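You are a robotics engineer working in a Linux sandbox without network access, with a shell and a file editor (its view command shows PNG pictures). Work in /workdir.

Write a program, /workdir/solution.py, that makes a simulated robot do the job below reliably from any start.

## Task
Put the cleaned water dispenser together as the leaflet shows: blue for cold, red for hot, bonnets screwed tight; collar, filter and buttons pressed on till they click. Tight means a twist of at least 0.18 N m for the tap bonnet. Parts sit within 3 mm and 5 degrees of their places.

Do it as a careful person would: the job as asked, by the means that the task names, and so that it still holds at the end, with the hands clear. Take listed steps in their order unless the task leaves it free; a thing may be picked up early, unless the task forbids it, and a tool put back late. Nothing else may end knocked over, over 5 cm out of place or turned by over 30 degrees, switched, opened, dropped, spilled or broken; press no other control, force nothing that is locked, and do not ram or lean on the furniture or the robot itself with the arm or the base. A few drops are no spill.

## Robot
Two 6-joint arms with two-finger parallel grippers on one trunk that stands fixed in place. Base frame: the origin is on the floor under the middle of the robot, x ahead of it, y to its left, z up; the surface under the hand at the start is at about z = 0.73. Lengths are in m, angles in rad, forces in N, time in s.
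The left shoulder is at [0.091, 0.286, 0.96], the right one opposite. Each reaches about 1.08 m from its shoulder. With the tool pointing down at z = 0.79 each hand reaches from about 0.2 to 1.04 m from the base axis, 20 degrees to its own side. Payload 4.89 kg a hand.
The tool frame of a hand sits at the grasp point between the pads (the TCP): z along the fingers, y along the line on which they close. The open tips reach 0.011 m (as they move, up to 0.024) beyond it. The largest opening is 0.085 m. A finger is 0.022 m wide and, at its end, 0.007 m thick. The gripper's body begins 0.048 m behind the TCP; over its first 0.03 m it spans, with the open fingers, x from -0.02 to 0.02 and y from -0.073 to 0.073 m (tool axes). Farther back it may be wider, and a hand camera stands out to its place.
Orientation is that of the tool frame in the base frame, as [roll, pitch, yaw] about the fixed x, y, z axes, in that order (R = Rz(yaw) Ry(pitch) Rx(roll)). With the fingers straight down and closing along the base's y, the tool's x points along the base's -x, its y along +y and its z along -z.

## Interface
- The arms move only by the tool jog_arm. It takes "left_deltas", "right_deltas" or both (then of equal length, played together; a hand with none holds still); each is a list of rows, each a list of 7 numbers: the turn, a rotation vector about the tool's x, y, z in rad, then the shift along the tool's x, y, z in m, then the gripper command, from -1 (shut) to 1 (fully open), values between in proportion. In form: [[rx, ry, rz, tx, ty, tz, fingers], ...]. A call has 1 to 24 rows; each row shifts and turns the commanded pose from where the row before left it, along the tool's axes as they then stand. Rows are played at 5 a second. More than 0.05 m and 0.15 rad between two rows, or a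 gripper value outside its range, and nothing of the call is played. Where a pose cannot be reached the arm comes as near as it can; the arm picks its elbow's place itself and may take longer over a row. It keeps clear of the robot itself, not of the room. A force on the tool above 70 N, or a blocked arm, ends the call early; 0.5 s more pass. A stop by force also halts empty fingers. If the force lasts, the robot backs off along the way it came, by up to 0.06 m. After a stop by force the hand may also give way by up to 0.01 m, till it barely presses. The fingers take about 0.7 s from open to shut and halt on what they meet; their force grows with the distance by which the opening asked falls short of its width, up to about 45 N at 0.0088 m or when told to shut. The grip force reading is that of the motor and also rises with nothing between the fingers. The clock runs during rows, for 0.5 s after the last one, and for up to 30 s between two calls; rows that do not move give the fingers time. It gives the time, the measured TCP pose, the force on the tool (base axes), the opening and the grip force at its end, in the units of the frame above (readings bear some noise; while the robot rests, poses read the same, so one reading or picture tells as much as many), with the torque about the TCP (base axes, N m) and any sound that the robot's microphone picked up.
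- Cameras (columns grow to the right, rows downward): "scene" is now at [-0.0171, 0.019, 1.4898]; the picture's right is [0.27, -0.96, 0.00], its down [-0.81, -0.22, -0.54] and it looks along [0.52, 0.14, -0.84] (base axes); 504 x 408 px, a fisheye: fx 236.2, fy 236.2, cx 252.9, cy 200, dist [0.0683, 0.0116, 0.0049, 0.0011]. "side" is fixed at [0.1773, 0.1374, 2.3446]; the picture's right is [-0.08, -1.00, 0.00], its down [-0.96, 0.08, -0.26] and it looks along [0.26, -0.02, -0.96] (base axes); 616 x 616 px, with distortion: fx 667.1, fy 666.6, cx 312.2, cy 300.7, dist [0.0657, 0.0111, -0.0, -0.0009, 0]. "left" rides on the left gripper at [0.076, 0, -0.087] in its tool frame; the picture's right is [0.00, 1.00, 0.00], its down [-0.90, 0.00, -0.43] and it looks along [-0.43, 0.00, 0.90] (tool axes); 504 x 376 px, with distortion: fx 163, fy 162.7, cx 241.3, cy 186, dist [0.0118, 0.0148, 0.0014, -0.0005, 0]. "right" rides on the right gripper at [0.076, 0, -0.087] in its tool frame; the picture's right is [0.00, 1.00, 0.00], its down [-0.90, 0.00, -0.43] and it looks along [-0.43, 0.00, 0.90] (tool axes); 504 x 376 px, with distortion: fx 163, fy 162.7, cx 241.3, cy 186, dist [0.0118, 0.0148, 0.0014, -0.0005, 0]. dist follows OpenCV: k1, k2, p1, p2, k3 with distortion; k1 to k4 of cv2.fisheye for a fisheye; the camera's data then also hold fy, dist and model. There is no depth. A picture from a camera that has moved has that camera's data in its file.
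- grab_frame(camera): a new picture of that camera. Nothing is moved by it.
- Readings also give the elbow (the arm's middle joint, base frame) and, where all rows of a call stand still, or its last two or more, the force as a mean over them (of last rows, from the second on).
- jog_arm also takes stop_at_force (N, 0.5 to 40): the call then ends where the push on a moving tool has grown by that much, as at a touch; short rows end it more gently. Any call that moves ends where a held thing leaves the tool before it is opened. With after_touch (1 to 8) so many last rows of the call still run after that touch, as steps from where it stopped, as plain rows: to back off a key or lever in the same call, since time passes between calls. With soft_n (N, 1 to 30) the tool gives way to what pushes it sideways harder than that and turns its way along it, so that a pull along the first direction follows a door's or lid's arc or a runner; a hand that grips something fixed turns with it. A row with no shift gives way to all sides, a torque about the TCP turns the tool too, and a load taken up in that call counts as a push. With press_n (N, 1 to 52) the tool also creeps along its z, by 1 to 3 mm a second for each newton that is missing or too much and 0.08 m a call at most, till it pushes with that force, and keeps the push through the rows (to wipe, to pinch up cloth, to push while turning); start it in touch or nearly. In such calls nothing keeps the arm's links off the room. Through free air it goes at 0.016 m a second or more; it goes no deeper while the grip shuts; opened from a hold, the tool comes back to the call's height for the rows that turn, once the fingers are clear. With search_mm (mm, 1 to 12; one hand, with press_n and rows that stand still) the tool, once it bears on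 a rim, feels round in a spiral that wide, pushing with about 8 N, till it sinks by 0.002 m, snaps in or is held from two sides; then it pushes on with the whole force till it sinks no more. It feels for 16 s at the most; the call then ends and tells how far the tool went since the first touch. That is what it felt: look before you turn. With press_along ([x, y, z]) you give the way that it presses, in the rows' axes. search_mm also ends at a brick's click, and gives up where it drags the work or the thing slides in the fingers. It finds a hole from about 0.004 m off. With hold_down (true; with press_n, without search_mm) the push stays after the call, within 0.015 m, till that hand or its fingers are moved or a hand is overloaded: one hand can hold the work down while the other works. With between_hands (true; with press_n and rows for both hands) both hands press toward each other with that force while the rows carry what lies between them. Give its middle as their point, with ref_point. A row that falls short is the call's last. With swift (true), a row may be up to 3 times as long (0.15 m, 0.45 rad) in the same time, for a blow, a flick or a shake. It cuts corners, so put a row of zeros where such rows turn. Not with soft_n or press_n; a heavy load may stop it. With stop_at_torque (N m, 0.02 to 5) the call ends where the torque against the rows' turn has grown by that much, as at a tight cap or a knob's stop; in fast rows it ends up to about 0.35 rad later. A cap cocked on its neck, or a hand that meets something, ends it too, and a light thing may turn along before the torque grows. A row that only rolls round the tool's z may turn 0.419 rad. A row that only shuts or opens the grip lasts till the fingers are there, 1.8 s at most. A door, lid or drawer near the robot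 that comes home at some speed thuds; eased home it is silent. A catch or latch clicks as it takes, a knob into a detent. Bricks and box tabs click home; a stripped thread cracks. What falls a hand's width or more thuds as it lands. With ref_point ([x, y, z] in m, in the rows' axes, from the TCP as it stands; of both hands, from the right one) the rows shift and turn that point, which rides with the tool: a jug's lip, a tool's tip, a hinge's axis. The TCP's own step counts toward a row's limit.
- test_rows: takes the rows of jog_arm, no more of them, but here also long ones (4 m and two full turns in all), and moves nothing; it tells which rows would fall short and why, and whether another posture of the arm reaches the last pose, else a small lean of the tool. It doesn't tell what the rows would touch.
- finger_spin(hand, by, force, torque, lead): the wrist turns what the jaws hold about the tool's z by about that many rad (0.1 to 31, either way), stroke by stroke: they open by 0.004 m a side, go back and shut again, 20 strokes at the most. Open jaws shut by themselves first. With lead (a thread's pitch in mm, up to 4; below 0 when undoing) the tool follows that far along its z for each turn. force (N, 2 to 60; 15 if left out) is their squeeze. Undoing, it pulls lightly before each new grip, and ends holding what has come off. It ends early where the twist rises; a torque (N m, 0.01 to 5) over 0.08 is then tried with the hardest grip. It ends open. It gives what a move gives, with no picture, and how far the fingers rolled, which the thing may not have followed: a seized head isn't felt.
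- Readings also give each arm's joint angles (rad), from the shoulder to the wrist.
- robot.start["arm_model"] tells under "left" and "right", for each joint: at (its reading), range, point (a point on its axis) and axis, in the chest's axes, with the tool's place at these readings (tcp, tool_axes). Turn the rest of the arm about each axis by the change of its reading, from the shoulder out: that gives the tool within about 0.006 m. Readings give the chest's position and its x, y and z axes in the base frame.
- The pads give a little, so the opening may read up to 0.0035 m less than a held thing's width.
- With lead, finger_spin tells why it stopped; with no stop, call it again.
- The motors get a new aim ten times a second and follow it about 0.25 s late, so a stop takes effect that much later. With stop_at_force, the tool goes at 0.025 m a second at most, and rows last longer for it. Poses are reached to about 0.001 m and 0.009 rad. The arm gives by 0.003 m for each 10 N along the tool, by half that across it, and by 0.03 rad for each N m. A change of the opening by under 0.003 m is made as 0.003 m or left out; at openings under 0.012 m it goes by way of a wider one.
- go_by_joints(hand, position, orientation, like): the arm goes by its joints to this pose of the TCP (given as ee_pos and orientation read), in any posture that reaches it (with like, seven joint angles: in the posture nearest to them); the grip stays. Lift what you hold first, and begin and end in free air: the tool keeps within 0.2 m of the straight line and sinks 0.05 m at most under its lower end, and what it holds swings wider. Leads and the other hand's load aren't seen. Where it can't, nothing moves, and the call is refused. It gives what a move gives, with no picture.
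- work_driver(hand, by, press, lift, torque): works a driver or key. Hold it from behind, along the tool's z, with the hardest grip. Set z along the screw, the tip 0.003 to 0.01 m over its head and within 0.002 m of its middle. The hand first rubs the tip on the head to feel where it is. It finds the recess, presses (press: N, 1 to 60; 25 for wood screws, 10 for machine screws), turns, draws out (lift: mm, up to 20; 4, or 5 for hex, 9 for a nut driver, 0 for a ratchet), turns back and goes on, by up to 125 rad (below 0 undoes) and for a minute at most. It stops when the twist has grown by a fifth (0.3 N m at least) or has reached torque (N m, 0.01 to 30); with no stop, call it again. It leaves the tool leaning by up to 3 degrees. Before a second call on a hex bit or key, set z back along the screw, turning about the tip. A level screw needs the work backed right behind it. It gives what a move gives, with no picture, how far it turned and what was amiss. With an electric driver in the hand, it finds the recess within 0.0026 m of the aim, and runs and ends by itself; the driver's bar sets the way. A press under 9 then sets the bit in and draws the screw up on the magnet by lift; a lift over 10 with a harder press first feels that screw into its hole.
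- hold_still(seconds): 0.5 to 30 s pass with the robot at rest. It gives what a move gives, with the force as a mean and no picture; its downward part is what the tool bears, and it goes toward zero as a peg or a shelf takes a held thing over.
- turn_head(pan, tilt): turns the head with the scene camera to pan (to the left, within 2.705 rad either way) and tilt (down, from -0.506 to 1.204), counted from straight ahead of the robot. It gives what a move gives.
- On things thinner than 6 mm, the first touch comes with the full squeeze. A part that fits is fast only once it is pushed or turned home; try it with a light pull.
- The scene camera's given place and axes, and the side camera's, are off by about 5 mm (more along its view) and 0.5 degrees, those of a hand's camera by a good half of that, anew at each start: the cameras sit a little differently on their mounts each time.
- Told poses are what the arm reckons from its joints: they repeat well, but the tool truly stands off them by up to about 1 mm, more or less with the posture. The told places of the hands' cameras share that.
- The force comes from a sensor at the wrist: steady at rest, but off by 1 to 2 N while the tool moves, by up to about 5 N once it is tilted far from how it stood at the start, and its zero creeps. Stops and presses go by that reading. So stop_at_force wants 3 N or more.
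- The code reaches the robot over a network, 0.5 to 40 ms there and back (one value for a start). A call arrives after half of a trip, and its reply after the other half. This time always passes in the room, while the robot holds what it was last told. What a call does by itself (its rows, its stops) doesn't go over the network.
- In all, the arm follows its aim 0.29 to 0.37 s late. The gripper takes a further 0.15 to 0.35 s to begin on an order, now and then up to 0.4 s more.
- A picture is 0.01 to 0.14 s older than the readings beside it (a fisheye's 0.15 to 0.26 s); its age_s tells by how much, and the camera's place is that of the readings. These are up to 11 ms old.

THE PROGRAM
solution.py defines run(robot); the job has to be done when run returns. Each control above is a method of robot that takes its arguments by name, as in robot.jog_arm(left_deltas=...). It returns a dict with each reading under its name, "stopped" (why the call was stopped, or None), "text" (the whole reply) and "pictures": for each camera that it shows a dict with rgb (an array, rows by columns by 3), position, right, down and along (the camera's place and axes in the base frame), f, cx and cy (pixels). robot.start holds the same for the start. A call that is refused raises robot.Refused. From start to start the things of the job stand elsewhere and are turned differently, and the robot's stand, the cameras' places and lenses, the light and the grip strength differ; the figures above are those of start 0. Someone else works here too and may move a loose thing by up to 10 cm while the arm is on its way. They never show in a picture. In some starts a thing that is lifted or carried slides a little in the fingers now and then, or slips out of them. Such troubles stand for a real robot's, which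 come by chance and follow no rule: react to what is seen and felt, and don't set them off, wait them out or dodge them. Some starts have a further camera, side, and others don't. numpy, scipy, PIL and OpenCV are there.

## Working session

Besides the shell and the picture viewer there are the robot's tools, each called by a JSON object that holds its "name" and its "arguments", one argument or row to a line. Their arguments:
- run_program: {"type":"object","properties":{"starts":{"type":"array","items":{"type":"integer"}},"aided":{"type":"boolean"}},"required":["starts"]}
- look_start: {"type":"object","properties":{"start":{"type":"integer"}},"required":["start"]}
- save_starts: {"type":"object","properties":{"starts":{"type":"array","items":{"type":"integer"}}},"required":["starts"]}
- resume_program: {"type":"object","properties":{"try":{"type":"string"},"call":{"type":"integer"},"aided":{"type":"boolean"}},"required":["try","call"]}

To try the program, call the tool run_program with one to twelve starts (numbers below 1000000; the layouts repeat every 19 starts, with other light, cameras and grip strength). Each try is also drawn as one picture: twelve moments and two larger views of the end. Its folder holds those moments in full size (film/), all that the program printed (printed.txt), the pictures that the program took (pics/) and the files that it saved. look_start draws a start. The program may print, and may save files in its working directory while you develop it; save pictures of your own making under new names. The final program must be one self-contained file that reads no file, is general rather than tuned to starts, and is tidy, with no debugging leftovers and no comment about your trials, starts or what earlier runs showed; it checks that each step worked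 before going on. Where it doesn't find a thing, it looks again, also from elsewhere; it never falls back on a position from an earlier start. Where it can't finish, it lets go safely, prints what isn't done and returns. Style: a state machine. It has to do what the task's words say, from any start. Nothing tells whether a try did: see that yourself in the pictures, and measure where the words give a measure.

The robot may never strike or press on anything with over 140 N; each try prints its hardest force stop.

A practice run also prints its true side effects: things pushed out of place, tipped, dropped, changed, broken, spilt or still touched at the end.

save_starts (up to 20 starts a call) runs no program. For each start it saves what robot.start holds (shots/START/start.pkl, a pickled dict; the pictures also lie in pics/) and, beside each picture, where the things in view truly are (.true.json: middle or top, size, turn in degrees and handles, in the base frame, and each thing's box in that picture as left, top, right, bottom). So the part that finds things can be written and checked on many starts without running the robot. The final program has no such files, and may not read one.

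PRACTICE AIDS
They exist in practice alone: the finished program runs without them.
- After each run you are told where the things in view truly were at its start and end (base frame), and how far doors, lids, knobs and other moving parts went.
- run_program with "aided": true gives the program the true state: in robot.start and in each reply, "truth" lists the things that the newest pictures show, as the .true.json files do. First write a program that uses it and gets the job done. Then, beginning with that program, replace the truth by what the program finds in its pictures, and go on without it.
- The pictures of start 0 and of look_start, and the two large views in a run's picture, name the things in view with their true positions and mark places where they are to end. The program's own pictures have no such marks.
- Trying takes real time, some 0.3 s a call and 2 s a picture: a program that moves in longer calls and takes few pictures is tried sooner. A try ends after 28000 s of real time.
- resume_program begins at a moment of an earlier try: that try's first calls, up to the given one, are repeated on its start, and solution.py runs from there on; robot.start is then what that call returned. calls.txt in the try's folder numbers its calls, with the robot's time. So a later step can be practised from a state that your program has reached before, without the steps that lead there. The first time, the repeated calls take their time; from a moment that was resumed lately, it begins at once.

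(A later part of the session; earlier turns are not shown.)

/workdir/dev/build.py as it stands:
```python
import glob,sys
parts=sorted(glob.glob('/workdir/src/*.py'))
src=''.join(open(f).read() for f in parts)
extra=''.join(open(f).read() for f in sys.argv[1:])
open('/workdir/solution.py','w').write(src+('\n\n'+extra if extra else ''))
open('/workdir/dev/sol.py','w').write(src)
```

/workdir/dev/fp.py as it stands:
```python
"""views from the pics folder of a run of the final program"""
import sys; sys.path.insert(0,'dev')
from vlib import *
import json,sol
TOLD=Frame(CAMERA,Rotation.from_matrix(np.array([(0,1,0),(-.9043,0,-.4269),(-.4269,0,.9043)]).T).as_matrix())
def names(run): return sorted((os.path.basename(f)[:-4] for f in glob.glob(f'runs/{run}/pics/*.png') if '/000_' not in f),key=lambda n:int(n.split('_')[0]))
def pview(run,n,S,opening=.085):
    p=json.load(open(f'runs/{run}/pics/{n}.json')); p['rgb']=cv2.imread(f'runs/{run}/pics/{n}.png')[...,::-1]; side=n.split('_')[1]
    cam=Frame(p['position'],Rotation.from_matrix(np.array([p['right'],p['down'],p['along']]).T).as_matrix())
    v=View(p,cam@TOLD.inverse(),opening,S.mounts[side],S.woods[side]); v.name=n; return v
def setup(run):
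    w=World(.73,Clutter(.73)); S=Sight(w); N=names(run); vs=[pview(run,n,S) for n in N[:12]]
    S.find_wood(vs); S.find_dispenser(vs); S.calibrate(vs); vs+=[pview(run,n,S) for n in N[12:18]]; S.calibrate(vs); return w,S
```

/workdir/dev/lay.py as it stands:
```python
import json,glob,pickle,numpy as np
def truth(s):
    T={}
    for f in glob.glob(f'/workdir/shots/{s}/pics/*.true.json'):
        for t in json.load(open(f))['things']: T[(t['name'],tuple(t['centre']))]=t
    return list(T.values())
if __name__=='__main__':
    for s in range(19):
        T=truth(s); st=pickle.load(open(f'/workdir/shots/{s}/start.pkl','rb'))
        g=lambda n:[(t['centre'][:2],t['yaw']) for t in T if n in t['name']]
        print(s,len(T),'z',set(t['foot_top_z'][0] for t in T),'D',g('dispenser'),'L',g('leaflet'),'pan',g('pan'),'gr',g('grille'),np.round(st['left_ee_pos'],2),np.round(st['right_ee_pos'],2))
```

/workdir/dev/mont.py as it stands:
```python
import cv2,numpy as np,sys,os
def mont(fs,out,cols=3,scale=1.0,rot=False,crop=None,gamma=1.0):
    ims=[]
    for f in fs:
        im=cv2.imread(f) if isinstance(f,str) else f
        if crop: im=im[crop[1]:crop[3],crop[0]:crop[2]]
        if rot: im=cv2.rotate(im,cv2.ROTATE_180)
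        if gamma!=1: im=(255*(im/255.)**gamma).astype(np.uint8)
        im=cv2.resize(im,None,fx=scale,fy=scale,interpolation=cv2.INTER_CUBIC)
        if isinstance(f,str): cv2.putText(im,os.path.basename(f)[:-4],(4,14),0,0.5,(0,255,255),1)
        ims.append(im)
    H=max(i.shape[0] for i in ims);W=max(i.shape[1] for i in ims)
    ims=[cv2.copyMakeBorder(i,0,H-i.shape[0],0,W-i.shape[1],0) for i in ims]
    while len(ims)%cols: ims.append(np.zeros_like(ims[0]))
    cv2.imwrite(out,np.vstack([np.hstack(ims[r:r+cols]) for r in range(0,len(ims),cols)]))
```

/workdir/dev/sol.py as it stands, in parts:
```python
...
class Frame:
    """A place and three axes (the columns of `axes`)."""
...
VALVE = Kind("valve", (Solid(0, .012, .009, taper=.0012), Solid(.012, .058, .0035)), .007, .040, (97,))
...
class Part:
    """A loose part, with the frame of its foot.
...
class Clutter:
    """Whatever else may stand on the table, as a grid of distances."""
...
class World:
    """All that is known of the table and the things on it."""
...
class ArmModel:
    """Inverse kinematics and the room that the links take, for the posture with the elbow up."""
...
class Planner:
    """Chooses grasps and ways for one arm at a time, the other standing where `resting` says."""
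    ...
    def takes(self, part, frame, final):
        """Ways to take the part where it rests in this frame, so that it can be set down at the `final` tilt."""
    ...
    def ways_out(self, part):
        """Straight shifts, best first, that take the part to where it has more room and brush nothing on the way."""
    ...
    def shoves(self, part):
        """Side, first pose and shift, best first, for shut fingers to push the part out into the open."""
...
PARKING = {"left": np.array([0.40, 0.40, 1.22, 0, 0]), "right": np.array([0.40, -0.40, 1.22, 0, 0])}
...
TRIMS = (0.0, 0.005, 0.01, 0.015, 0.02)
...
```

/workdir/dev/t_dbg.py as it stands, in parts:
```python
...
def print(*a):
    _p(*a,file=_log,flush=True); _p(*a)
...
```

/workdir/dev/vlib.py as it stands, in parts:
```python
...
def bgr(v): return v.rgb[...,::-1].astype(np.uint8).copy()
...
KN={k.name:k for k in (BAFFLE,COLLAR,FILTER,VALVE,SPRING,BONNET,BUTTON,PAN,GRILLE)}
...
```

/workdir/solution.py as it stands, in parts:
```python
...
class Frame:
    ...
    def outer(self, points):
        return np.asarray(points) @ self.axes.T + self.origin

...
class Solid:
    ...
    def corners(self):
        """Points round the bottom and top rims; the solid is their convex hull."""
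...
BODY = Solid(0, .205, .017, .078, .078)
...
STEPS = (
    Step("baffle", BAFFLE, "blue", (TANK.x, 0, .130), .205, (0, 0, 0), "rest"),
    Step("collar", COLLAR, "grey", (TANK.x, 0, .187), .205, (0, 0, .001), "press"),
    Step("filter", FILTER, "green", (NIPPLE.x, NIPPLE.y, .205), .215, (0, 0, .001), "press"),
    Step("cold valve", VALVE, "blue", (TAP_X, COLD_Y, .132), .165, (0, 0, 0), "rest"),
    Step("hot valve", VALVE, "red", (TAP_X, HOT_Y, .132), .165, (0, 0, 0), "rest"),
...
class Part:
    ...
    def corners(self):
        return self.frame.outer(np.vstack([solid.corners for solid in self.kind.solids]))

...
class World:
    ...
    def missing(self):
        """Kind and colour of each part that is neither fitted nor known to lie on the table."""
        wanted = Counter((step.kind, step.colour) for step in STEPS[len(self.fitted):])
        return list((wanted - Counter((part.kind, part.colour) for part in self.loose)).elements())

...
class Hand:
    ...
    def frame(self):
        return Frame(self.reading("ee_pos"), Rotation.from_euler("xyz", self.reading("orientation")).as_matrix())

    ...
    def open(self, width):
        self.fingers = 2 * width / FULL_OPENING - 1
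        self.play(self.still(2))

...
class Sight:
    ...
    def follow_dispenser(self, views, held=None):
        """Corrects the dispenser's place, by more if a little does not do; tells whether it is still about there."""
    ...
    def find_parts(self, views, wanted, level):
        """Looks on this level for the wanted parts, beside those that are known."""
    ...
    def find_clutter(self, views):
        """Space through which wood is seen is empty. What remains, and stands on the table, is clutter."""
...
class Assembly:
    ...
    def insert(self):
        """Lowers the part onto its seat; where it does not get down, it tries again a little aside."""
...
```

```bash
cd /workdir && cat dev/m26.py | head -30; echo ----; cat dev/m28.py | head -40; echo ----; cat dev/vlib.py | head -40; echo; python - <<'E'
import os
n=sorted((f[:-4] for f in os.listdir('runs/057_start260/pics') if f.endswith('.png') and not f.startswith('000')),key=lambda f:int(f.split('_')[0]))
print(n)
E
```

```text
import sys; sys.path.insert(0,'dev')
from fp import *
run='054_start238'; w,S=setup(run); print(w.dispenser.origin,np.degrees(w.dispenser.yaw),[m*1e3 for m in S.mounts.values()])
w.fitted=list(STEPS[:12]); sol.DEBUG=lambda *a,**k: print('   ',*a)
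S.follow_dispenser([pview(run,n,S) for n in names(run) if 1167<=int(n.split('_')[0])<=1207])
ims=[]
for n in '1022_left 1030_right 1038_left 1081_left 1098_left 1229_left 2521_left 2529_right 2537_left'.split():
    v=pview(run,n,S,0.0); print(n); S.follow_dispenser([v]); st=STEPS[12]; print('   ->',S.seated(v,st))
    fr=S.fit_plate(v,w.seat(st),GRILLE_TOP.solids[0],1)[0]
    ims.append(crop(v,w.seat(st).origin,90,560,solids=[(fr,GRILLE_TOP.solids[:1],(0,255,0))],text=n))
show(ims,3)
----
import sys; sys.path.insert(0,'dev')
from vlib import *
import sol, sol_old
out=[]
sol.DEBUG=lambda *a,**k: out.append(a) if a[0]=='seated' else None
for f in sorted(glob.glob('runs/*/*_check_grille.pkl')):
    try: v,w,S=load2(f)
    except Exception as e: print(f,'skip',type(e).__name__); continue
    st=STEPS[12]; w.fitted=list(STEPS[1:12]); w.loose=[]
    S.follow_dispenser([v]); old=sol_old.Sight.grille_in_place(S,v,w.seat(st)); out.clear(); new=S.seated(v,st)
    t=tnear(v,st.kind,w.seat(st).origin)
    print(f'{f[5:-17]:18s}',old,new,'<<<' if old!=new else '',[(round(o[1][1],1),float(o[4]),o[5]) for o in out],'| T',t and (w.seat(st).inner(t['centre'])*1e3).round(1),t and t['tilt'])
----
from sol import *
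import pickle,glob,os,time,sys
from mont import mont
from lay import truth
np.set_printoptions(precision=2,suppress=True,linewidth=170)
_W={}
def woods(f):
    W=pickle.load(open(f,"rb")).get("woods")
    if W: return W
    d=os.path.dirname(f)
    if d not in _W:
        S=Sight(World(.73,None)); _W[d]=S.woods; S.find_wood([load_view(g,S.mounts) for g in sorted(glob.glob(d+'/*_survey_*.pkl'))[:12]])
    return _W[d]
def load_view(f,mounts):
    d=pickle.load(open(f,'rb')); p=d['pic']; r=d['read']; p['rgb']=cv2.imdecode(p['rgb'],1)[...,::-1]
    side=min(('left','right'),key=lambda h:length(np.array(r[h+'_ee_pos'])-p['position']))
    tool=Frame(r[side+'_ee_pos'],Rotation.from_euler('xyz',r[side+'_orientation']).as_matrix())
    v=View(p,tool,r[side+'_gripper_width'],mounts[side],woods(f)[side]); v.side=side; v.truth=d.get('truth'); v.name=os.path.basename(f)[:-4]; v.tool=tool; v.read=r
    return v
def load_run(d,pat='*'):
    mounts={h:np.zeros(6) for h in ('left','right')}
    return [load_view(f,mounts) for f in sorted(glob.glob(f'/workdir/runs/{d}/{pat}.pkl'))],mounts
def bgr(v): return v.rgb[...,::-1].astype(np.uint8).copy()
def outline(im,mask,col):
    c,_=cv2.findContours((mask>0.5).astype(np.uint8),cv2.RETR_LIST,cv2.CHAIN_APPROX_NONE); cv2.drawContours(im,c,-1,col,1); return im
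def show(ims,cols,scale=1.0): mont(ims,'/workdir/tmp/a.png',cols,scale)
KN={k.name:k for k in (BAFFLE,COLLAR,FILTER,VALVE,SPRING,BONNET,BUTTON,PAN,GRILLE)}
def load2(f):
    """view, world, sight as they were in the run"""
    d=pickle.load(open(f,'rb')); v=load_view(f,d['mounts']); w=World(.73,None); w.dispenser=d['dispenser'] and Frame(*d['dispenser']); w.fitted=list(STEPS[:d['fitted']])
    w.loose=[Part(KN[n],c,Frame(o,a)) for n,c,o,a in d['loose']]; v.held=d['held'] and Frame(*d['held']); v.step=STEPS[min(d['fitted'],12)]
    S=Sight(w); S.mounts=d['mounts']; return v,w,S
def tnear(v,kind,at):
    c=[t for t in v.truth or () if t['name'].split()[-1]==kind.name]
    return min(c,key=lambda t:length(np.array(t['centre'])-at)) if c else None
def target(v,w):
    return min([p for p in w.loose if p.kind is v.step.kind and p.colour==v.step.colour],key=lambda p:length(p.middle-v.tool.origin))
def crop(v,at,r,size=250,layer=None,solids=(),gamma=1.0,text=None):
    c=v.project(np.asarray(at,float)); im=bgr(v) if layer is None else cv2.cvtColor((v.layers[layer]*255).astype(np.uint8),cv2.COLOR_GRAY2BGR)
    k=size/(2*r); M=np.array([[k,0,size/2-k*c[0]],[0,k,size/2-k*c[1]]]); im=cv2.warpAffine(im,M,(size,size),flags=cv2.INTER_CUBIC)

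['006_left', '010_left', '015_left', '018_left', '022_left', '025_left', '031_right', '035_right', '040_right', '043_right', '048_right', '051_right', '057_right', '062_right', '067_right', '076_left', '081_left', '084_left', '096_right', '100_right', '109_right', '119_right', '122_right', '133_left', '140_left', '148_left', '161_left', '167_left', '172_left', '180_left', '198_left', '204_left', '210_left', '218_left', '224_left', '229_left', '235_left', '249_left', '252_left', '256_left', '259_left', '264_left', '267_left', '272_right', '275_right', '279_right', '283_right', '287_right', '290_right', '298_right', '301_right', '305_right', '308_right', '311_right', '315_right', '320_left', '323_left', '327_left', '330_left', '335_left', '338_left', '345_left', '348_left', '353_left', '356_left', '359_left', '362_left', '367_right', '370_right', '375_right', '378_right', '381_right', '384_right', '392_right', '395_right', '399_right', '402_right', '406_right', '409_right', '414_left', '418_left', '422_left', '425_left', '429_left', '432_left', '440_left', '443_left', '447_left', '450_left', '454_left', '457_left', '462_right', '465_right', '470_right', '473_right', '477_right', '480_right', '487_right', '490_right', '495_right', '498_right', '502_right', '505_right', '510_left', '513_left', '517_left', '520_left', '525_left', '528_left', '535_left', '538_left', '542_left', '545_left', '548_left', '552_left', '557_right', '560_right', '564_right', '567_right', '570_right', '573_right', '581_right', '584_right', '588_right', '591_right', '595_right', '598_right', '603_left', '606_left', '610_left', '613_left', '617_left', '620_left']
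```

```bash
cd /workdir && sed -n '1,/^class Planner/p' solution.py | sed -n '95,640p'
```

```text
    def distance(self, points):
        u = np.abs(points[:, 0] - self.x) - self.dx
        v = np.abs(points[:, 1] - self.y) - self.dy
        side = np.hypot(np.maximum(u, 0), np.maximum(v, 0)) + np.minimum(np.maximum(u, v), 0) - self.radius
        lid = np.maximum(self.z0 - points[:, 2], points[:, 2] - self.z1)
        return np.hypot(np.maximum(side, 0), np.maximum(lid, 0)) + np.minimum(np.maximum(side, lid), 0)

    def corners(self):
        """Points round the bottom and top rims; the solid is their convex hull."""
        angle = (np.arange(32) + 0.5) * PI / 16
        way = np.c_[np.cos(angle), np.sin(angle)]
        core = np.sign(way) * (self.dx, self.dy) + (self.x, self.y)
        return np.vstack([np.c_[core + way * radius, np.full(32, z)]
                          for radius, z in ((self.radius - self.taper, self.z0), (self.radius, self.z1))])


@dataclass(frozen=True)
class Kind:
    """A sort of part, standing on its foot. The fingers take it `width` wide, their tips at `tips`.

    Once it has fallen over, it rests at one of the `tilts` (in degrees). Where its outline does not tell
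    its foot from its top, the `socket` in its foot does (a radius).
    """
    name: str
    solids: tuple
    width: float
    tips: float
    tilts: tuple = ()
    socket: float = 0.0
    oblong: bool = False

    @property
    def height(self):
        return max(s.z1 for s in self.solids)

    @property
    def radius(self):
        return max(np.hypot(s.dx, s.dy) + s.radius for s in self.solids)

    def resting(self, x, y, table, yaw=0.0, tilt=0.0):
        """The frame of the part as it rests on the table with its middle over x, y."""
        axes = turn_z(yaw) @ turn((0, tilt, 0))
        lowest = min((solid.corners @ axes[2]).min() for solid in self.solids)
        return Frame((*((x, y) - axes[:2, 2] * self.height / 2), table - lowest), axes)


BAFFLE = Kind("baffle", (Solid(0, .03, .013), Solid(.03, .033, .05), Solid(.033, .052, .007)), .014, .037, (40, 157))
COLLAR = Kind("collar", (Solid(0, .018, .0515, taper=.0065), Solid(.018, .03, .062), Solid(.03, .056, .010)),
              .020, .034)
FILTER = Kind("filter", (Solid(0, .026, .012),), .024, .007, (90,), .005)
VALVE = Kind("valve", (Solid(0, .012, .009, taper=.0012), Solid(.012, .058, .0035)), .007, .040, (97,))
SPRING = Kind("spring", (Solid(0, .024, .007, taper=.002),), .014, .012, (90,))
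BONNET = Kind("bonnet", (Solid(0, .020, .018),), .036, .004, (90,), .0135)
BUTTON = Kind("button", (Solid(0, .016, .012),), .024, .003, (90,), .0035)
PAN = Kind("pan", (Solid(0, .024, .003, .026, .072),), .058, .008, (90,), oblong=True)
GRILLE = Kind("grille", (Solid(0, .009, .0005, .0245, .07), Solid(.009, .023, .007)), .014, .011, oblong=True)
GRILLE_TOP = replace(GRILLE, solids=(replace(GRILLE.solids[0], z0=GRILLE.solids[0].z1), GRILLE.solids[1]))

# The dispenser's frame lies on the table under the middle of its body, x toward the taps.
BODY = Solid(0, .205, .017, .078, .078)
TANK = Solid(.125, .4, .052, x=-.002)
NIPPLE = Solid(.205, .215, .005, x=.070, y=.072)
TAP_X, COLD_Y, HOT_Y, TAP_TOP = .145, -.035, .035, .165
LEDGE = Solid(0, .004, 0, .045, .081, x=.14)
TOP = replace(BODY, z0=BODY.z1)
FITTINGS = (NIPPLE, LEDGE, Solid(0, .02, 0, .01, .081, x=.1055),
            *(Solid(0, .02, 0, .0405, .0025, x=.1355, y=y) for y in (-.0785, .0785)),
            *(solid for y in (COLD_Y, HOT_Y) for solid in (
                Solid(.125, TAP_TOP, .0135, x=TAP_X, y=y), Solid(.105, .125, .008, x=TAP_X, y=y),
                Solid(.128, .150, 0, .02, .010, x=.115, y=y))))

# A step puts a part's foot at `seat` in the dispenser's frame. On its way down, the foot can first meet
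# something at the height `meet`. The way down ends at `short` from the seat, and `fastening` does the rest.
Step = namedtuple("Step", "label kind colour seat meet short fastening")
STEPS = (
    Step("baffle", BAFFLE, "blue", (TANK.x, 0, .130), .205, (0, 0, 0), "rest"),
    Step("collar", COLLAR, "grey", (TANK.x, 0, .187), .205, (0, 0, .001), "press"),
    Step("filter", FILTER, "green", (NIPPLE.x, NIPPLE.y, .205), .215, (0, 0, .001), "press"),
    Step("cold valve", VALVE, "blue", (TAP_X, COLD_Y, .132), .165, (0, 0, 0), "rest"),
    Step("hot valve", VALVE, "red", (TAP_X, HOT_Y, .132), .165, (0, 0, 0), "rest"),
    Step("cold spring", SPRING, "grey", (TAP_X, COLD_Y, .146), .190, (0, 0, .009), "rest"),
    Step("hot spring", SPRING, "grey", (TAP_X, HOT_Y, .146), .190, (0, 0, .009), "rest"),
    Step("cold bonnet", BONNET, "dark", (TAP_X, COLD_Y, .1545), .190, (0, 0, .0045), "screw"),
    Step("hot bonnet", BONNET, "dark", (TAP_X, HOT_Y, .1545), .190, (0, 0, .0045), "screw"),
    Step("cold button", BUTTON, "blue", (TAP_X, COLD_Y, .181), .190, (0, 0, .001), "press"),
    Step("hot button", BUTTON, "red", (TAP_X, HOT_Y, .181), .190, (0, 0, .001), "press"),
    Step("drip pan", PAN, "dark", (TAP_X, 0, .004), .020, (.008, 0, 0), "rest"),
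    Step("grille", GRILLE, "grey", (TAP_X, 0, .019), .028, (.014, 0, .009), "rest"),
)


def standoff(step):
    """How far above the place of release a part is lined up."""
    return step.meet + 0.008 - step.seat[2] - step.short[2]


@dataclass(eq=False)
class Part:
    """A loose part, with the frame of its foot.

    Of the points on its outline, `edges` were in sight and the `share` of those lay on an edge in the pictures.
    """
    kind: Kind
    colour: str
    frame: Frame
    edges: int = 0
    share: float = 0.0
    score: float = 0.0
    foot_known: bool = False

    @property
    def middle(self):
        return self.frame.outer((0, 0, self.kind.height / 2))

    @property
    def corners(self):
        return self.frame.outer(np.vstack([solid.corners for solid in self.kind.solids]))

    @property
    def ground(self):
        """The height of what the part rests on."""
        return self.corners[:, 2].min()

    @property
    def has_heading(self):
        """Whether it matters how the part is turned on the table."""
        return self.kind.oblong or np.sin(self.frame.tilt) > 0.1

    def swap_ends(self):
        self.frame = self.frame @ Frame((0, 0, self.kind.height), np.diag((1, -1, -1)))


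def dispenser_distance(points):
    """Distance of points, given in the dispenser's frame, from the bare dispenser."""
    distance = np.maximum(BODY.distance(points), -TANK.distance(points))
    front = points[:, 0] > 0.02
    near = points[front]
    distance[front] = np.min([distance[front]] + [solid.distance(near) for solid in FITTINGS], axis=0)
    return distance


class Clutter:
    """Whatever else may stand on the table, as a grid of distances."""
    CELL = 0.01
    SHAPE = (120, 190, 42)
    TALLEST = 0.27

    def __init__(self, table):
        """Till it has been looked at, all the space over the table counts as taken."""
        self.corner = np.array([0.1, -0.95, table]) + self.CELL / 2
        self.cells = np.moveaxis(np.indices(self.SHAPE), 0, -1) * self.CELL + self.corner
        self.low = self.cells[..., 2] < table + self.TALLEST
        self.trim = 0.0
        self.fill(self.low & (self.cells[..., 0] > 0.32), self.cells[..., 0, 0] > 0.32)

    def fill(self, occupied, tabletop):
        occupied[-1, -1, 0] = True
        self.field = (ndimage.distance_transform_edt(~occupied) - 0.5) * self.CELL
        self.tabletop = ndimage.distance_transform_edt(tabletop) * self.CELL

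    def distance(self, points):
        """The grid errs on the safe side by about a cell; `trim` gives up some of that."""
        cells = (points - self.corner) / self.CELL
        return ndimage.map_coordinates(self.field, cells.T, order=1, mode="nearest") + self.trim

    def inland(self, xy):
        """How far within the table's edge these places lie."""
        cells = (np.atleast_2d(xy)[:, :2] - self.corner[:2]) / self.CELL
        return ndimage.map_coordinates(self.tabletop, cells.T, order=1, mode="nearest")


@dataclass
class World:
    """All that is known of the table and the things on it."""
    table: float
    clutter: Clutter
    dispenser: Frame = None
    loose: list = field(default_factory=list)
    fitted: list = field(default_factory=list)
    sides: tuple = (-0.6, 0.6)

    def seat(self, step):
        return self.dispenser @ Frame.level(*step.seat)

    def release(self, step):
        return self.seat(step) @ Frame.level(*step.short)

    def missing(self):
        """Kind and colour of each part that is neither fitted nor known to lie on the table."""
        wanted = Counter((step.kind, step.colour) for step in STEPS[len(self.fitted):])
        return list((wanted - Counter((part.kind, part.colour) for part in self.loose)).elements())

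    def bodies(self, without=None):
        """Kind and frame of each part, loose or fitted."""
        return ([(part.kind, part.frame) for part in self.loose if part is not without]
                + [(step.kind, self.seat(step)) for step in self.fitted])

    def from_things(self, points, without=None, horizon=0.0):
        """Distance of the points from the dispenser and the parts; exact up to `horizon`."""
        distance = np.ones(len(points))

        def nearby(frame, extent):
            offset = points - frame.origin
            return np.flatnonzero(np.einsum("ij,ij->i", offset, offset) < (extent + horizon) ** 2)

        if self.dispenser:
            i = nearby(self.dispenser, 0.25)
            distance[i] = dispenser_distance(self.dispenser.inner(points[i]))
        for kind, frame in self.bodies(without):
            i = nearby(frame, np.hypot(kind.radius, kind.height))
            local = frame.inner(points[i])
            for solid in kind.solids if len(i) else ():
                distance[i] = np.minimum(distance[i], solid.distance(local))
        return distance

    def gaps(self, points, radii, without=None, horizon=0.06):
        """Free space round each of the spheres, up to `horizon`."""
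        aside = np.minimum(points[:, 1] - self.sides[0], self.sides[1] - points[:, 1])
        gap = np.minimum(np.minimum(points[:, 2] - self.table, aside) - radii, horizon)
        low = np.flatnonzero(points[:, 2] - radii < self.table + Clutter.TALLEST + horizon)
        points, radii = points[low], radii[low]
        gap[low] = np.minimum(gap[low], np.minimum(self.clutter.distance(points),
                                                   self.from_things(points, without, radii + horizon)) - radii)
        return gap

    def in_line_of_sight(self, eye, points, without=None):
        way = (eye - points) / length(eye - points)[:, None]
        steps = np.minimum(0.004 * 1.32 ** np.arange(17), length(eye - points)[:, None])
        along = points[:, None] + steps[..., None] * way[:, None]
        return self.from_things(along.reshape(-1, 3), without).reshape(steps.shape).min(1, initial=1) > -0.0003


# ------------------------------------------------------------------------------------------------
# Model of the arms
# ------------------------------------------------------------------------------------------------
# A pose is [x, y, z, yaw, lean]: the jaws always close along a level line, and the tool leans about
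# that line. With yaw 0 the camera is on the robot's side; a positive lean turns the camera upward.

FULL_OPENING = 0.085
PAD_HALF_WIDTH = 0.011
CAMERA = (0.076, 0.0, -0.087)


def tool_axes(poses):
    poses = np.asarray(poses)
    cy, sy, cl, sl = np.cos(poses[..., 3]), np.sin(poses[..., 3]), np.cos(poses[..., 4]), np.sin(poses[..., 4])
    return np.stack([np.stack([-cl * cy, -cl * sy, sl], -1), np.stack([-sy, cy, 0 * cy], -1),
                     np.stack([-sl * cy, -sl * sy, -cl], -1)], -1)


def tool_frame(pose):
    return Frame(pose[:3], tool_axes(pose))


def raised(pose, height):
    return np.asarray(pose) + np.multiply.outer(height, (0, 0, 1.0, 0, 0))


def leaned(pose, angle, pivot):
    """The pose, leaning further by this angle about a point."""
    further = pose + (0, 0, 0, 0, angle * np.sign(pose[4]))
    further[:3] = pivot - tool_axes(further) @ tool_frame(pose).inner(pivot)
    return further


def following(pose, moved):
    """The pose, shifted and turned on the table along with a thing that has been `moved`."""
    return np.r_[moved.outer(pose[:3]), pose[3] + moved.yaw, pose[4]]


def tip_depth(opening):
    """How far the fingertips reach beyond the TCP."""
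    return np.sqrt(.0575 ** 2 - (opening / 2 - .0057) ** 2) - .033


def chain(a, b, count):
    return np.linspace(np.asarray(a, float), np.asarray(b, float), count)


@functools.lru_cache(maxsize=64)
def hand_spheres(opening):
    """Rows of x, y, z, radius, slack in the tool frame. The pads' slack lets them come closer to things."""
    pad, tip = opening / 2, tip_depth(opening)
    joint = np.array([pad + .0075, tip - .0445])
    knuckle = joint + (.018, -.0065)
    swing = 0.57 - np.arcsin((pad - .0057) / .0575)
    crank = np.array([.0306 + .0318 * np.cos(swing), -.0835 + .0318 * np.sin(swing)])
    links = ((chain((pad + .0005, tip), (pad + .007, tip), 2), (-.011, .011), 0.0, .003),
             (chain((pad + .004, tip - .004), (pad + .004, tip - .036), 5), (-.007, 0, .007), .004, .003),
             (chain((pad + .007, tip - .018), knuckle, 5), (-.007, .007), .0055, .001),
             (chain(knuckle, crank, 7)[1:], (-.0075, .0075), .006, 0.0),
             (chain(crank, (.0306, -.0835), 3)[1:], (-.008, .008), .008, 0.0),
             (chain(joint, (.0132, -.0775), 5)[:-1], (-.0135, .0135), .006, 0.0))
    fingers = [(x, side * y, z, radius, slack) for line, across, radius, slack in links
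               for y, z in line for x in across for side in (-1, 1)]
    body = [(0, y, -.068, .021) for y in (-.022, 0, .022)] + [(0, y, -.10, .033) for y in (-.012, .012)]
    body += [(0, 0, -.125, .042), (0, 0, -.16, .046), (0, 0, -.20, .048), (0, 0, -.235, .05), (0, 0, -.265, .05),
             (.082, -.006, -.10, .024), (.082, .006, -.10, .024), (.055, 0, -.115, .017),
             (-.043, -.005, -.098, .02), (-.043, .005, -.098, .02), (-.043, 0, -.112, .022)]
    return np.array(fingers + [(*sphere, 0.0) for sphere in body])


def part_spheres(kind, frame):
    """Spheres round a part whose foot has this frame."""
    spheres = []
    for solid in kind.solids:
        radius = min(solid.radius + solid.dx, max((solid.z1 - solid.z0) / 2, .005))
        rims = solid.corners[32::2] if solid.radius + solid.dy > 2 * radius else np.zeros((1, 3))
        rims = rims - np.sign(rims) * radius * 0.7
        for z in np.arange(solid.z0, solid.z1, 1.5 * radius) + min(radius, (solid.z1 - solid.z0) / 2):
            for share in (1.0, 0.4) if solid.dy else (1.0,):
                spheres += [(*frame.outer((x, y * share, min(z, solid.z1))), radius * 1.2, 0.0) for x, y, _ in rims]
    return np.array(spheres)


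class ArmModel:
    """Inverse kinematics and the room that the links take, for the posture with the elbow up."""

    def __init__(self, model, chest):
        points, tcp = np.array(model["point"]), np.array(model["tcp"])
        self.base = np.array(chest) + points[0]
        self.inward = -np.sign(self.base[1])
        across = np.array(model["axis"][1])
        along = [p - across * (p @ across) for p in points - points[0]]
        self.upper, self.fore = length(along[3]), length(along[4] - along[3])
        self.offset = (points[5] - points[0]) @ across
        self.link = abs((points[6] - points[5]) @ model["axis"][5])
        self.tool = abs((tcp - points[5]) @ model["axis"][6])

    def solve(self, poses):
        """Joint angles and places for each pose, and its `ease`: the least room to a limit, in rad."""
        axes = tool_axes(poses)
        wrist = poses[:, :3] - self.tool * axes[:, :, 2]
        to = wrist - self.base
        radial = np.sqrt(np.maximum(to[:, 0] ** 2 + to[:, 1] ** 2 - self.offset ** 2, 1e-6))
        heading = np.arctan2(to[:, 1], to[:, 0]) - np.arctan2(self.offset, radial)
        ahead = np.stack([np.cos(heading), np.sin(heading), 0 * heading], -1)
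        across = np.cross(UP, ahead)
        link = np.cross(axes[:, :, 2], across)
        square = length(link)
        link /= np.maximum(square, 1e-6)[:, None]
        link_ahead = np.sum(link * ahead, -1)
        r, h = radial - self.link * link_ahead, to[:, 2] - self.link * link[:, 2]
        cosine = (r * r + h * h - self.upper ** 2 - self.fore ** 2) / (2 * self.upper * self.fore)
        bend = np.arccos(np.clip(cosine, -1, 1))
        rise = np.arctan2(r, h) - np.arctan2(self.fore * np.sin(bend), self.upper + self.fore * np.cos(bend))
        nod = rise + bend - np.arctan2(-link[:, 2], link_ahead)
        roll = np.arctan2(np.sum(link * axes[:, :, 1], -1), -np.sum(link * axes[:, :, 0], -1))
        ease = np.min([bend - 0.2, 2.6 - bend, 3.0 - np.abs(roll), square - 0.3, nod - 0.1, 3.3 - nod,
                       1.3 - np.abs(heading), 4 * (radial - 0.2)], axis=0)
        elbow = self.base + self.upper * (np.sin(rise)[:, None] * ahead + np.cos(rise)[:, None] * UP)
        return dict(ease=ease, bend=bend, yaw=heading - roll, elbow=elbow, wrist=wrist, link=link,
                    inward=self.inward * across)

    def unwound(self, poses):
        """The same poses, with the yaw that lies within the range of the last joint."""
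        poses = np.array(poses, float)
        flat = poses.reshape(-1, 5)
        yaw = self.solve(flat)["yaw"]
        flat[:, 3] = yaw + wrap(flat[:, 3] - yaw)
        return poses

    def link_spheres(self, joints):
        """Centres (poses, spheres, 3) and radii of spheres round the links."""
        inward, elbow, wrist, link = (joints[name] for name in ("inward", "elbow", "wrist", "link"))
        knee = wrist - self.link * link
        pieces = ((self.base + .138 * inward, elbow + .138 * inward, 9, .056),
                  (elbow + .15 * inward, elbow, 4, .066),
                  (elbow, knee - .127 * inward, 11, .047),
                  (knee - .145 * inward, knee, 5, .05),
                  (knee - .015 * link, wrist + .015 * link, 4, .05))
        return (np.concatenate([chain(a, b, count) for a, b, count, _ in pieces]).swapaxes(0, 1),
                np.concatenate([np.full(count, radius) for _, _, count, radius in pieces]))


# ------------------------------------------------------------------------------------------------
# Planning
# ------------------------------------------------------------------------------------------------

# How the hand holds a part: the width between the pads and, in the part's frame, the hand's lean and yaw
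# and the place of the fingertips.
Grasp = namedtuple("Grasp", "width lean yaw tip")
# One carry: the hand takes the part at `pick` and sets it down at `place`, on the seat or on `spot`.
Carry = namedtuple("Carry", "cost side grasp pick place spot", defaults=[None])

LEAST_GAP = 0.003
HOVER = 0.04
ARRIVAL = 0.02
YAWS = np.arange(36) * PI / 18
LEANS = np.radians([0, -10, 10, -20, 20, -30, 30, -40, 40, -45, 45])
STEEP_LEANS = np.radians([45, 50, 55, 60, 65, -35, -40, -45])
PAN_DIP = np.radians(5)
TRUNK = Solid(0, .82, 0, .17, .58, x=.02)


def taking_width(grasp):
    return grasp.width + 0.014


def leaving_width(grasp):
    return max(grasp.width + 0.008, 0.014)


def lean_cost(lean):
    """Upright is best; with the camera turned downward, it judges distances on the table poorly."""
    return 2.5 * abs(lean) + 2.0 * max(-lean, 0)


def upright_grasp(width, tips, lean, yaw=0.0, x=0.0, y=0.0):
    """The grasp of a standing part at x, y, with the lowest edge of the fingertips at the height `tips`."""
    past, z = 0.014 * lean * np.cos(lean), tips + PAD_HALF_WIDTH * abs(np.sin(lean))
    return Grasp(width, lean, yaw, (x - past * np.cos(yaw), y - past * np.sin(yaw), z))


def holding_poses(foot, yaws, grasp, tilt=0.0):
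    """Poses in which the pads hold a part whose foot is at `foot`, one for each of the part's yaws."""
    yaws = np.asarray(yaws, float)
    poses = np.stack(np.broadcast_arrays(0.0, 0.0, 0.0, yaws + grasp.yaw, grasp.lean + tilt * np.cos(grasp.yaw)), -1)
    x, y, z = turn((0, tilt, 0)) @ grasp.tip
    aside = (x + 1j * y) * np.exp(1j * yaws)
    tips = foot + np.stack([aside.real, aside.imag, z + 0 * yaws], -1)
    poses[..., :3] = tips - tool_axes(poses)[..., 2] * tip_depth(grasp.width)
    return poses


def pressing_pose(top, yaw, lean):
    """The pose in which the lowest edge of the shut fingertips rests on this point."""
    pose = np.array([0, 0, 0, yaw, lean])
    edge = -PAD_HALF_WIDTH * np.sign(lean) if abs(lean) > 0.05 else 0.0
    pose[:3] = top - tool_axes(pose) @ (edge, 0, tip_depth(0.0))
    return pose


def shut_fingertips(poses):
    """For each of the poses, points on the backs of the shut fingertips."""
    tips = np.mgrid[-PAD_HALF_WIDTH:PAD_HALF_WIDTH:23j, -.007:.007:2j, -.012:0:13j].reshape(3, -1).T
    return np.einsum("nij,mj->nmi", tool_axes(poses), tips + tip_depth(0.0) * UP) + poses[:, None, :3]


def part_yaws(kind, frame):
    """The yaws that a part in this frame may as well be said to have."""
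    return frame.yaw + (YAWS[:1] if np.sin(frame.tilt) > 0.1 else YAWS[::18] if kind.oblong else YAWS)


def moving_grasps(kind):
    """Grasps from above, by the part's middle."""
    yaws = (PI / 2,) if kind is PAN else YAWS[:18:3] if kind is GRILLE else (0.0,)
    return [upright_grasp(kind.width, kind.tips, lean, yaw) for lean in LEANS for yaw in yaws]


def spare_grasps(kind, tilt, final):
    """Grasps for when something is in the way: the pan near one end, a cylinder from the side or by both its ends."""
    if tilt == 0 and not kind.oblong:
        return [upright_grasp(kind.width, kind.tips, lean) for lean in np.radians([-35, 50, 55, 60, 65, 70])]
    if kind is PAN:
        return [upright_grasp(kind.width, kind.tips, lean, PI / 2, 0.0, y)
                for lean in LEANS for y in (-.045, -.025, .025, .045)]
    grasps = [upright_grasp(kind.height, 0.002, lean, yaw, 0.0, y) for lean in LEANS[:7] for yaw in (-PI / 2, PI / 2)
              for y in np.linspace(-1, 1, 5) * (kind.radius + 0.003) if tilt == final == 90]
    return [grasp._replace(tip=(kind.radius - grasp.tip[2], grasp.tip[1], kind.height / 2)) for grasp in grasps]


def fitting_grasps(kind):
    """Pan and grille go under the taps, so they are held near one end: the pan by its front wall."""
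    if not kind.oblong:
        return moving_grasps(kind)
    width, tips, x, ys = (.0025, .013, .0277, (.035, .045)) if kind is PAN else (.05, .002, 0.0, (.045, .055))
    return [upright_grasp(width, tips, lean, end * np.sign(lean) * PI / 2, x, end * y)
            for lean in STEEP_LEANS for end in (-1, 1) for y in ys]


@functools.lru_cache(maxsize=None)
def turning_grasps(kind, tilt, final):
    """Grasps by which a round part that rests at one tilt can be set down at another (both in degrees)."""
    tips = np.mgrid[-.016:.0161:.001, 0:1, -.016:.075:.001].reshape(3, -1).T
    finger = np.mgrid[-PAD_HALF_WIDTH:PAD_HALF_WIDTH:5j, 0:1, 0:.06:11j].reshape(3, -1).T
    rests = [kind.resting(0, 0, 0, 0, np.radians(angle)) for angle in (tilt, final)]
    grasps = []
    for slant in np.radians(np.arange(-60 - final, 61 - tilt, 5 if tilt > final + 60 else 15)):
        axes = turn((0, slant, 0))
        points = tips[:, None] + finger @ axes.T
        room = np.min([rest.outer(points)[..., 2].min(1) for rest in rests], axis=0)
        for solid in (solid for solid in kind.solids if solid.radius < 0.02):
            core = (np.outer(np.arange(solid.z0 + .001, solid.z1 - .001, .0005), UP) - tips[:, None]) @ axes
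            held = 0.0005 * np.sum((np.abs(core[..., 0]) < .01) & (np.abs(core[..., 2] - .016) < .015), 1)
            able = (room > 0.0015) & (held > 0.003)
            for wider in (other for other in kind.solids if other.radius > solid.radius):
                able &= wider.distance(points.reshape(-1, 3)).reshape(len(tips), -1).min(1) > 0.002
            if able.any():
                merit = np.minimum(held, .014) + np.minimum(room, .004) - 0.05 * np.abs(core[..., 0].mean(1))
                best = np.argmax(able * merit)
                grasps += [Grasp(2 * solid.radius, slant * np.cos(yaw), yaw, tuple(tips[best])) for yaw in (0.0, PI)]
    return grasps


def span(a, b):
    """A measure of the way between poses: about how far the parts of the hand travel."""
    step = np.asarray(b) - a
    return length(step[..., :3]) + 0.1 * np.abs(step[..., 3]) + 0.25 * np.abs(step[..., 4])


def fine_line(a, b, spacing=0.008):
    return chain(a, b, int(span(a, b) / spacing) + 2)


class Planner:
```

```bash
cd /workdir && python dev/build.py >/dev/null; cp bak/final_v6.py solution.py; grep -n "TRIMS *=\|^PARKING\|^MOST_" solution.py; sed -n '/    def find_clutter/,/    def unseen/p' solution.py | head -90; grep -n "arm_model" dev/*.py | head -5; ls shots | head -3; cat > dev/m29.py <<'E'
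import sys; sys.path.insert(0,'dev')
from fp import *
run='057_start260'; w,S=setup(run); print(w.dispenser.origin,np.degrees(w.dispenser.yaw))
w.fitted=list(STEPS[:4])
N=names(run); vs=[pview(run,n,S) for n in N if 249<=int(n.split('_')[0])<=290]
S.follow_dispenser(vs); S.find_clutter(vs); w.loose=[]; S.find_parts(vs,w.missing(),w.table); S.find_clutter(vs)
for p in w.loose: print(p.kind.name,p.colour,(p.middle*1e3).round(),np.degrees(p.frame.yaw).round(),np.degrees(p.frame.tilt).round())
pickle.dump(dict(field=w.clutter.field.astype(np.float32),top=w.clutter.tabletop,disp=(w.dispenser.origin,w.dispenser.axes),sides=w.sides,loose=[(p.kind.name,p.colour,p.frame.origin,p.frame.axes) for p in w.loose]),open('tmp/w260.pkl','wb'))
occ=w.clutter.field<0
H=(occ*np.arange(1,43)).max(2)
im=cv2.applyColorMap((H*9).clip(0,255).astype(np.uint8),cv2.COLORMAP_JET); im[H==0]=255
im=cv2.resize(im,None,fx=10,fy=10,interpolation=cv2.INTER_NEAREST)
px=lambda p:(int((p[1]+.95)*1000),int((p[0]-.1)*1000))
cv2.polylines(im,[np.array([px(p) for p in w.dispenser.outer(BODY.corners[:32])])],True,(0,0,0),2)
for p in w.loose: cv2.polylines(im,[cv2.convexHull(np.array([px(q) for q in p.corners]))],True,(0,0,255),2)
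im=im[150:950,400:1500][::-1,::-1].copy()
a=[cv2.resize(bgr(v),(536,400)) for v in vs if v.name in('264_left','267_left','287_right','290_right')]
cv2.imwrite('tmp/a.png',np.hstack([im,np.vstack(a[:2])]))
E
python dev/m29.py
```

```text
1619:PARKING = {"left": np.array([0.40, 0.40, 1.22, 0, 0]), "right": np.array([0.40, -0.40, 1.22, 0, 0])}
1623:MOST_TROUBLES = 8
1624:MOST_CARRIES = 16
1625:MOST_STROKES = 80
1626:TRIMS = (0.0, 0.005, 0.01, 0.015, 0.02)
    def find_clutter(self, views):
        """Space through which wood is seen is empty. What remains, and stands on the table, is clutter."""
        world, clutter = self.world, self.world.clutter
        taken = clutter.low.copy()
        for view in views:
            wood = cv2.erode(view.layers["wood"] * view.clear, np.ones((3, 3)))
            taken[taken] = sample(wood, view.project(clutter.cells[taken])) < 0.7
        labels, _ = ndimage.label(ndimage.binary_opening(~taken[..., 0], iterations=2))
        if not labels.any():
            raise Trouble("the table is not in sight")
        bare = labels == np.bincount(labels[labels > 0]).argmax()
        tabletop = np.zeros(labels.shape, np.uint8)
        paint_hull(tabletop, cv2.boxPoints(cv2.minAreaRect(np.argwhere(bare)[:, ::-1].astype(np.float32))))
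        taken[taken] = world.from_things(clutter.cells[taken], horizon=0.02) > 0.012
        feet = taken[..., 0] & ndimage.binary_erosion(tabletop, iterations=2)
        feet[feet] = world.from_things(clutter.cells[..., 2, :][feet], horizon=0.02) > 0.012
        labels, count = ndimage.label(ndimage.binary_opening(feet, np.ones((2, 2))))
        stands = np.zeros(labels.shape, np.uint8)
        for label in range(1, count + 1):
            paint_hull(stands, np.argwhere(labels == label)[:, ::-1])
        taken &= ndimage.binary_dilation(stands, iterations=2)[..., None]
        solid = np.logical_and.accumulate(taken, axis=2)
        floating = taken & ~solid
        surely_bare = ndimage.binary_erosion(bare, iterations=2)
        solid[floating] = self.hides_wood(views, clutter.cells[floating], surely_bare) >= 2
        clutter.fill(ndimage.binary_dilation(solid, np.ones((3, 3, 3)), iterations=3, mask=taken), tabletop)
        across = clutter.cells[..., 0, 1][tabletop > 0]
        world.sides = (min(across.min(), -0.6), max(across.max(), 0.6))

    def hides_wood(self, views, points, bare):
        """For each of the points, in how many of the views it lies in front of the bare table."""
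        world, count = self.world, np.zeros(len(points), int)
        for view in views:
            eye = view.camera.origin
            ground = eye + (points - eye) * (eye[2] - world.table) / np.maximum(eye[2] - points[:, 2:], 1e-3)
            cells = (ground - world.clutter.corner)[:, 1::-1] / Clutter.CELL
            beside = sample(self.beside_dispenser(view), view.project(points))
            count += sample(bare.astype(np.float32), cells) * beside > 0.99
        return count

    def unseen(self, views):
dev/m4.py:4:    A={h:ArmModel(st['arm_model'][h],st['chest position']) for h in ('left','right')}
dev/m9.py:13:st=pickle.load(open('../shots/0/start.pkl','rb')); A=ArmModel(st['arm_model']['left'],st['chest position'])
dev/offline.py:28:    A={h:ArmModel(st['arm_model'][h],st['chest position']) for h in ('left','right')}
dev/sol.py:916:        self.model = ArmModel(link.robot.start["arm_model"][side], link.robot.start["chest position"])
dev/t_dbg.py:12:                 'read':{k:v for k,v in self.link.reply.items() if k not in('pictures','truth','arm_model')}},open(f"{G['n']:03d}_{G.get('save') or G['state']}_{job.step.kind.name}.pkl",'wb'))
0
1
10
[0.74 0.05 0.73] -0.05585580397134597
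pan dark [ 807. -154.  742.] -113.0 0.0
bonnet dark [966.  84. 740.] 141.0 0.0
grille grey [846. 387. 741.] -173.0 0.0
button red [798. 265. 738.] 163.0 0.0
bonnet dark [920. 251. 740.] -161.0 0.0
button blue [ 922. -222.  738.] 133.0 0.0
valve red [623. -31. 737.] -58.0 97.0
spring grey [ 925. -300.  742.] 137.0 0.0
spring grey [ 712. -293.  742.] 142.0 0.0
```

View /workdir/tmp/a.png

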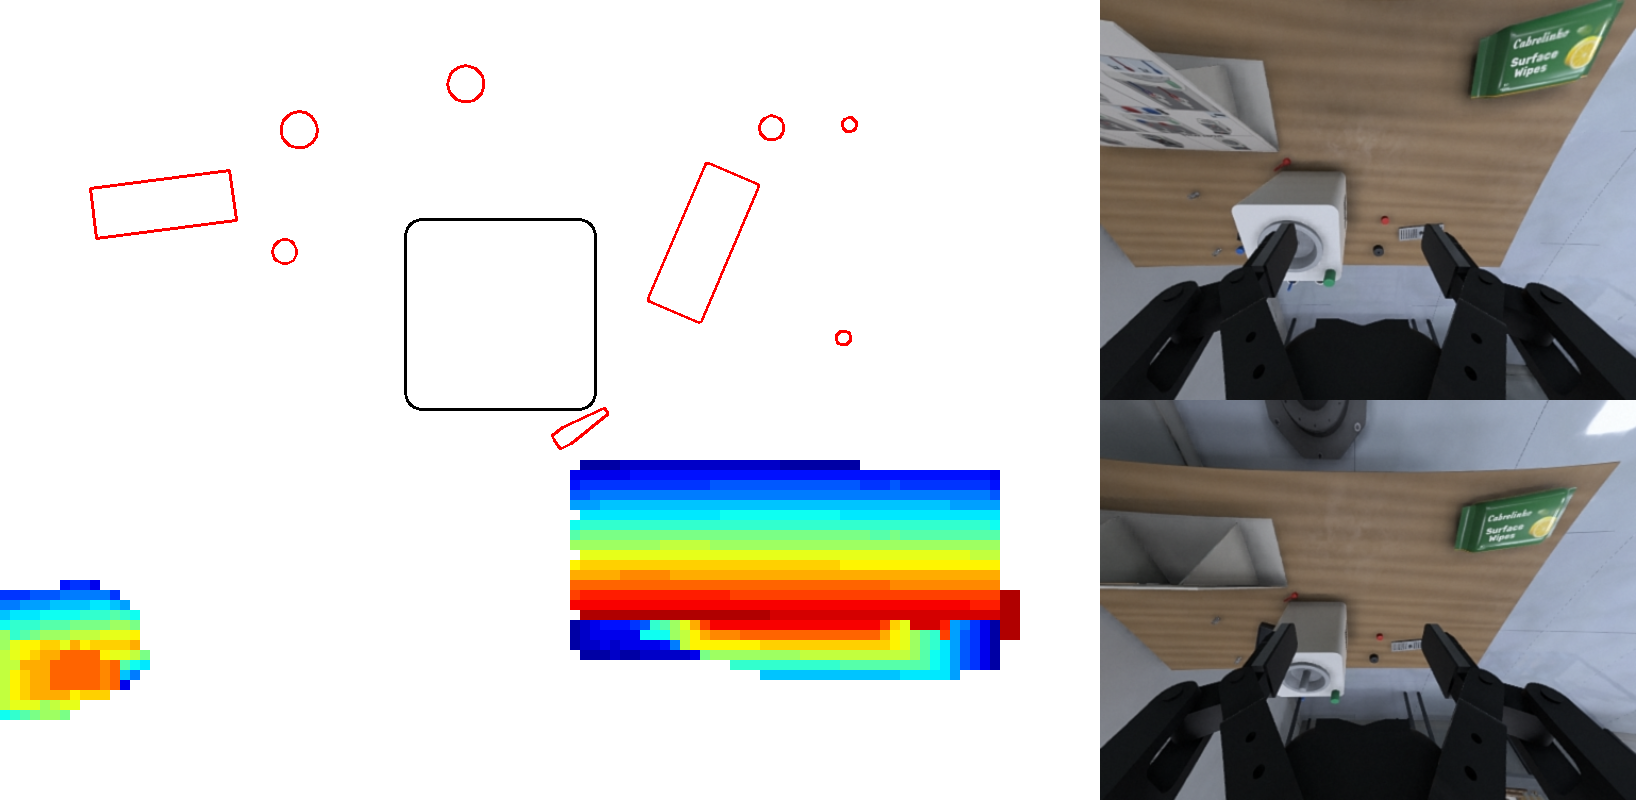

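```bash
cd /workdir && ls -d ../shots/* shots/* 2>/dev/null | head -30 | tr '\n' ' '; cat > dev/w260.py <<'E'
import sys; sys.path.insert(0,'dev')
from vlib import *
import sol
def load(f='tmp/w260.pkl',fitted=4,start='shots/0/start.pkl'):
    d=pickle.load(open(f,'rb')); w=World(.73,Clutter(.73)); w.clutter.field=d['field'].astype(float); w.clutter.tabletop=d['top']; w.dispenser=Frame(*d['disp']); w.sides=d['sides']
    w.loose=[Part(KN[n],c,Frame(o,a)) for n,c,o,a in d['loose']]; w.fitted=list(STEPS[:fitted])
    st=pickle.load(open(start,'rb')); A={h:ArmModel(st['arm_model'][h],st['chest position']) for h in ('left','right')}
    return w,Planner(w,A,PARKING)
E
cat > dev/m30.py <<'E'
import sys; sys.path.insert(0,'dev')
from w260 import *
w,P=load(); part=[p for p in w.loose if p.kind is VALVE][0]
for w.clutter.trim in TRIMS:
    t=time.time(); print('trim',w.clutter.trim,'takes',len(P.takes(part,part.frame,0)),len(P.takes(part,part.frame,97)),'ways',[(s*1e3).round()[:2] for s in P.ways_out(part)],'shoves',[(s,(p*1e3).round(),(h*1e3).round()) for s,p,h in itertools.islice(P.shoves(part),3)],round(time.time()-t,1))
E
python dev/m30.py
```

```text
shots/0 shots/1 shots/10 shots/1000 shots/1001 shots/1002 shots/1003 shots/11 shots/12 shots/13 shots/14 shots/15 shots/16 shots/17 shots/18 shots/19 shots/2 shots/20 shots/21 shots/22 shots/23 shots/24 shots/3 shots/38 shots/4 shots/42 shots/5 shots/57 shots/6 shots/61 trim 0.0 takes 0 0 ways [array([-65., 113.]), array([-156.,   90.]), array([ 50., -87.])] shoves [] 1.1
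trim 0.005 takes 0 0 ways [array([-65., 113.]), array([-147.,   85.]), array([ 50., -87.]), array([-10.,   0.]), array([-5., -9.])] shoves [] 1.2
trim 0.01 takes 0 0 ways [array([-65., 113.]), array([-138.,   80.]), array([ 50., -87.]), array([-5., -9.]), array([-9., -5.]), array([ -0., -40.]), array([-10.,   0.])] shoves [] 1.6
trim 0.015 takes 0 0 ways [array([-65., 113.]), array([-130.,   75.]), array([ 50., -87.]), array([ -0., -50.]), array([-20.,   0.]), array([-5., -9.]), array([-9., -5.])] shoves [] 1.7
trim 0.02 takes 0 0 ways [array([-65., 113.]), array([-121.,   70.]), array([ 50., -87.]), array([ -0., -50.]), array([-10., -17.]), array([-30.,   0.]), array([-17., -10.])] shoves [] 1.7
```

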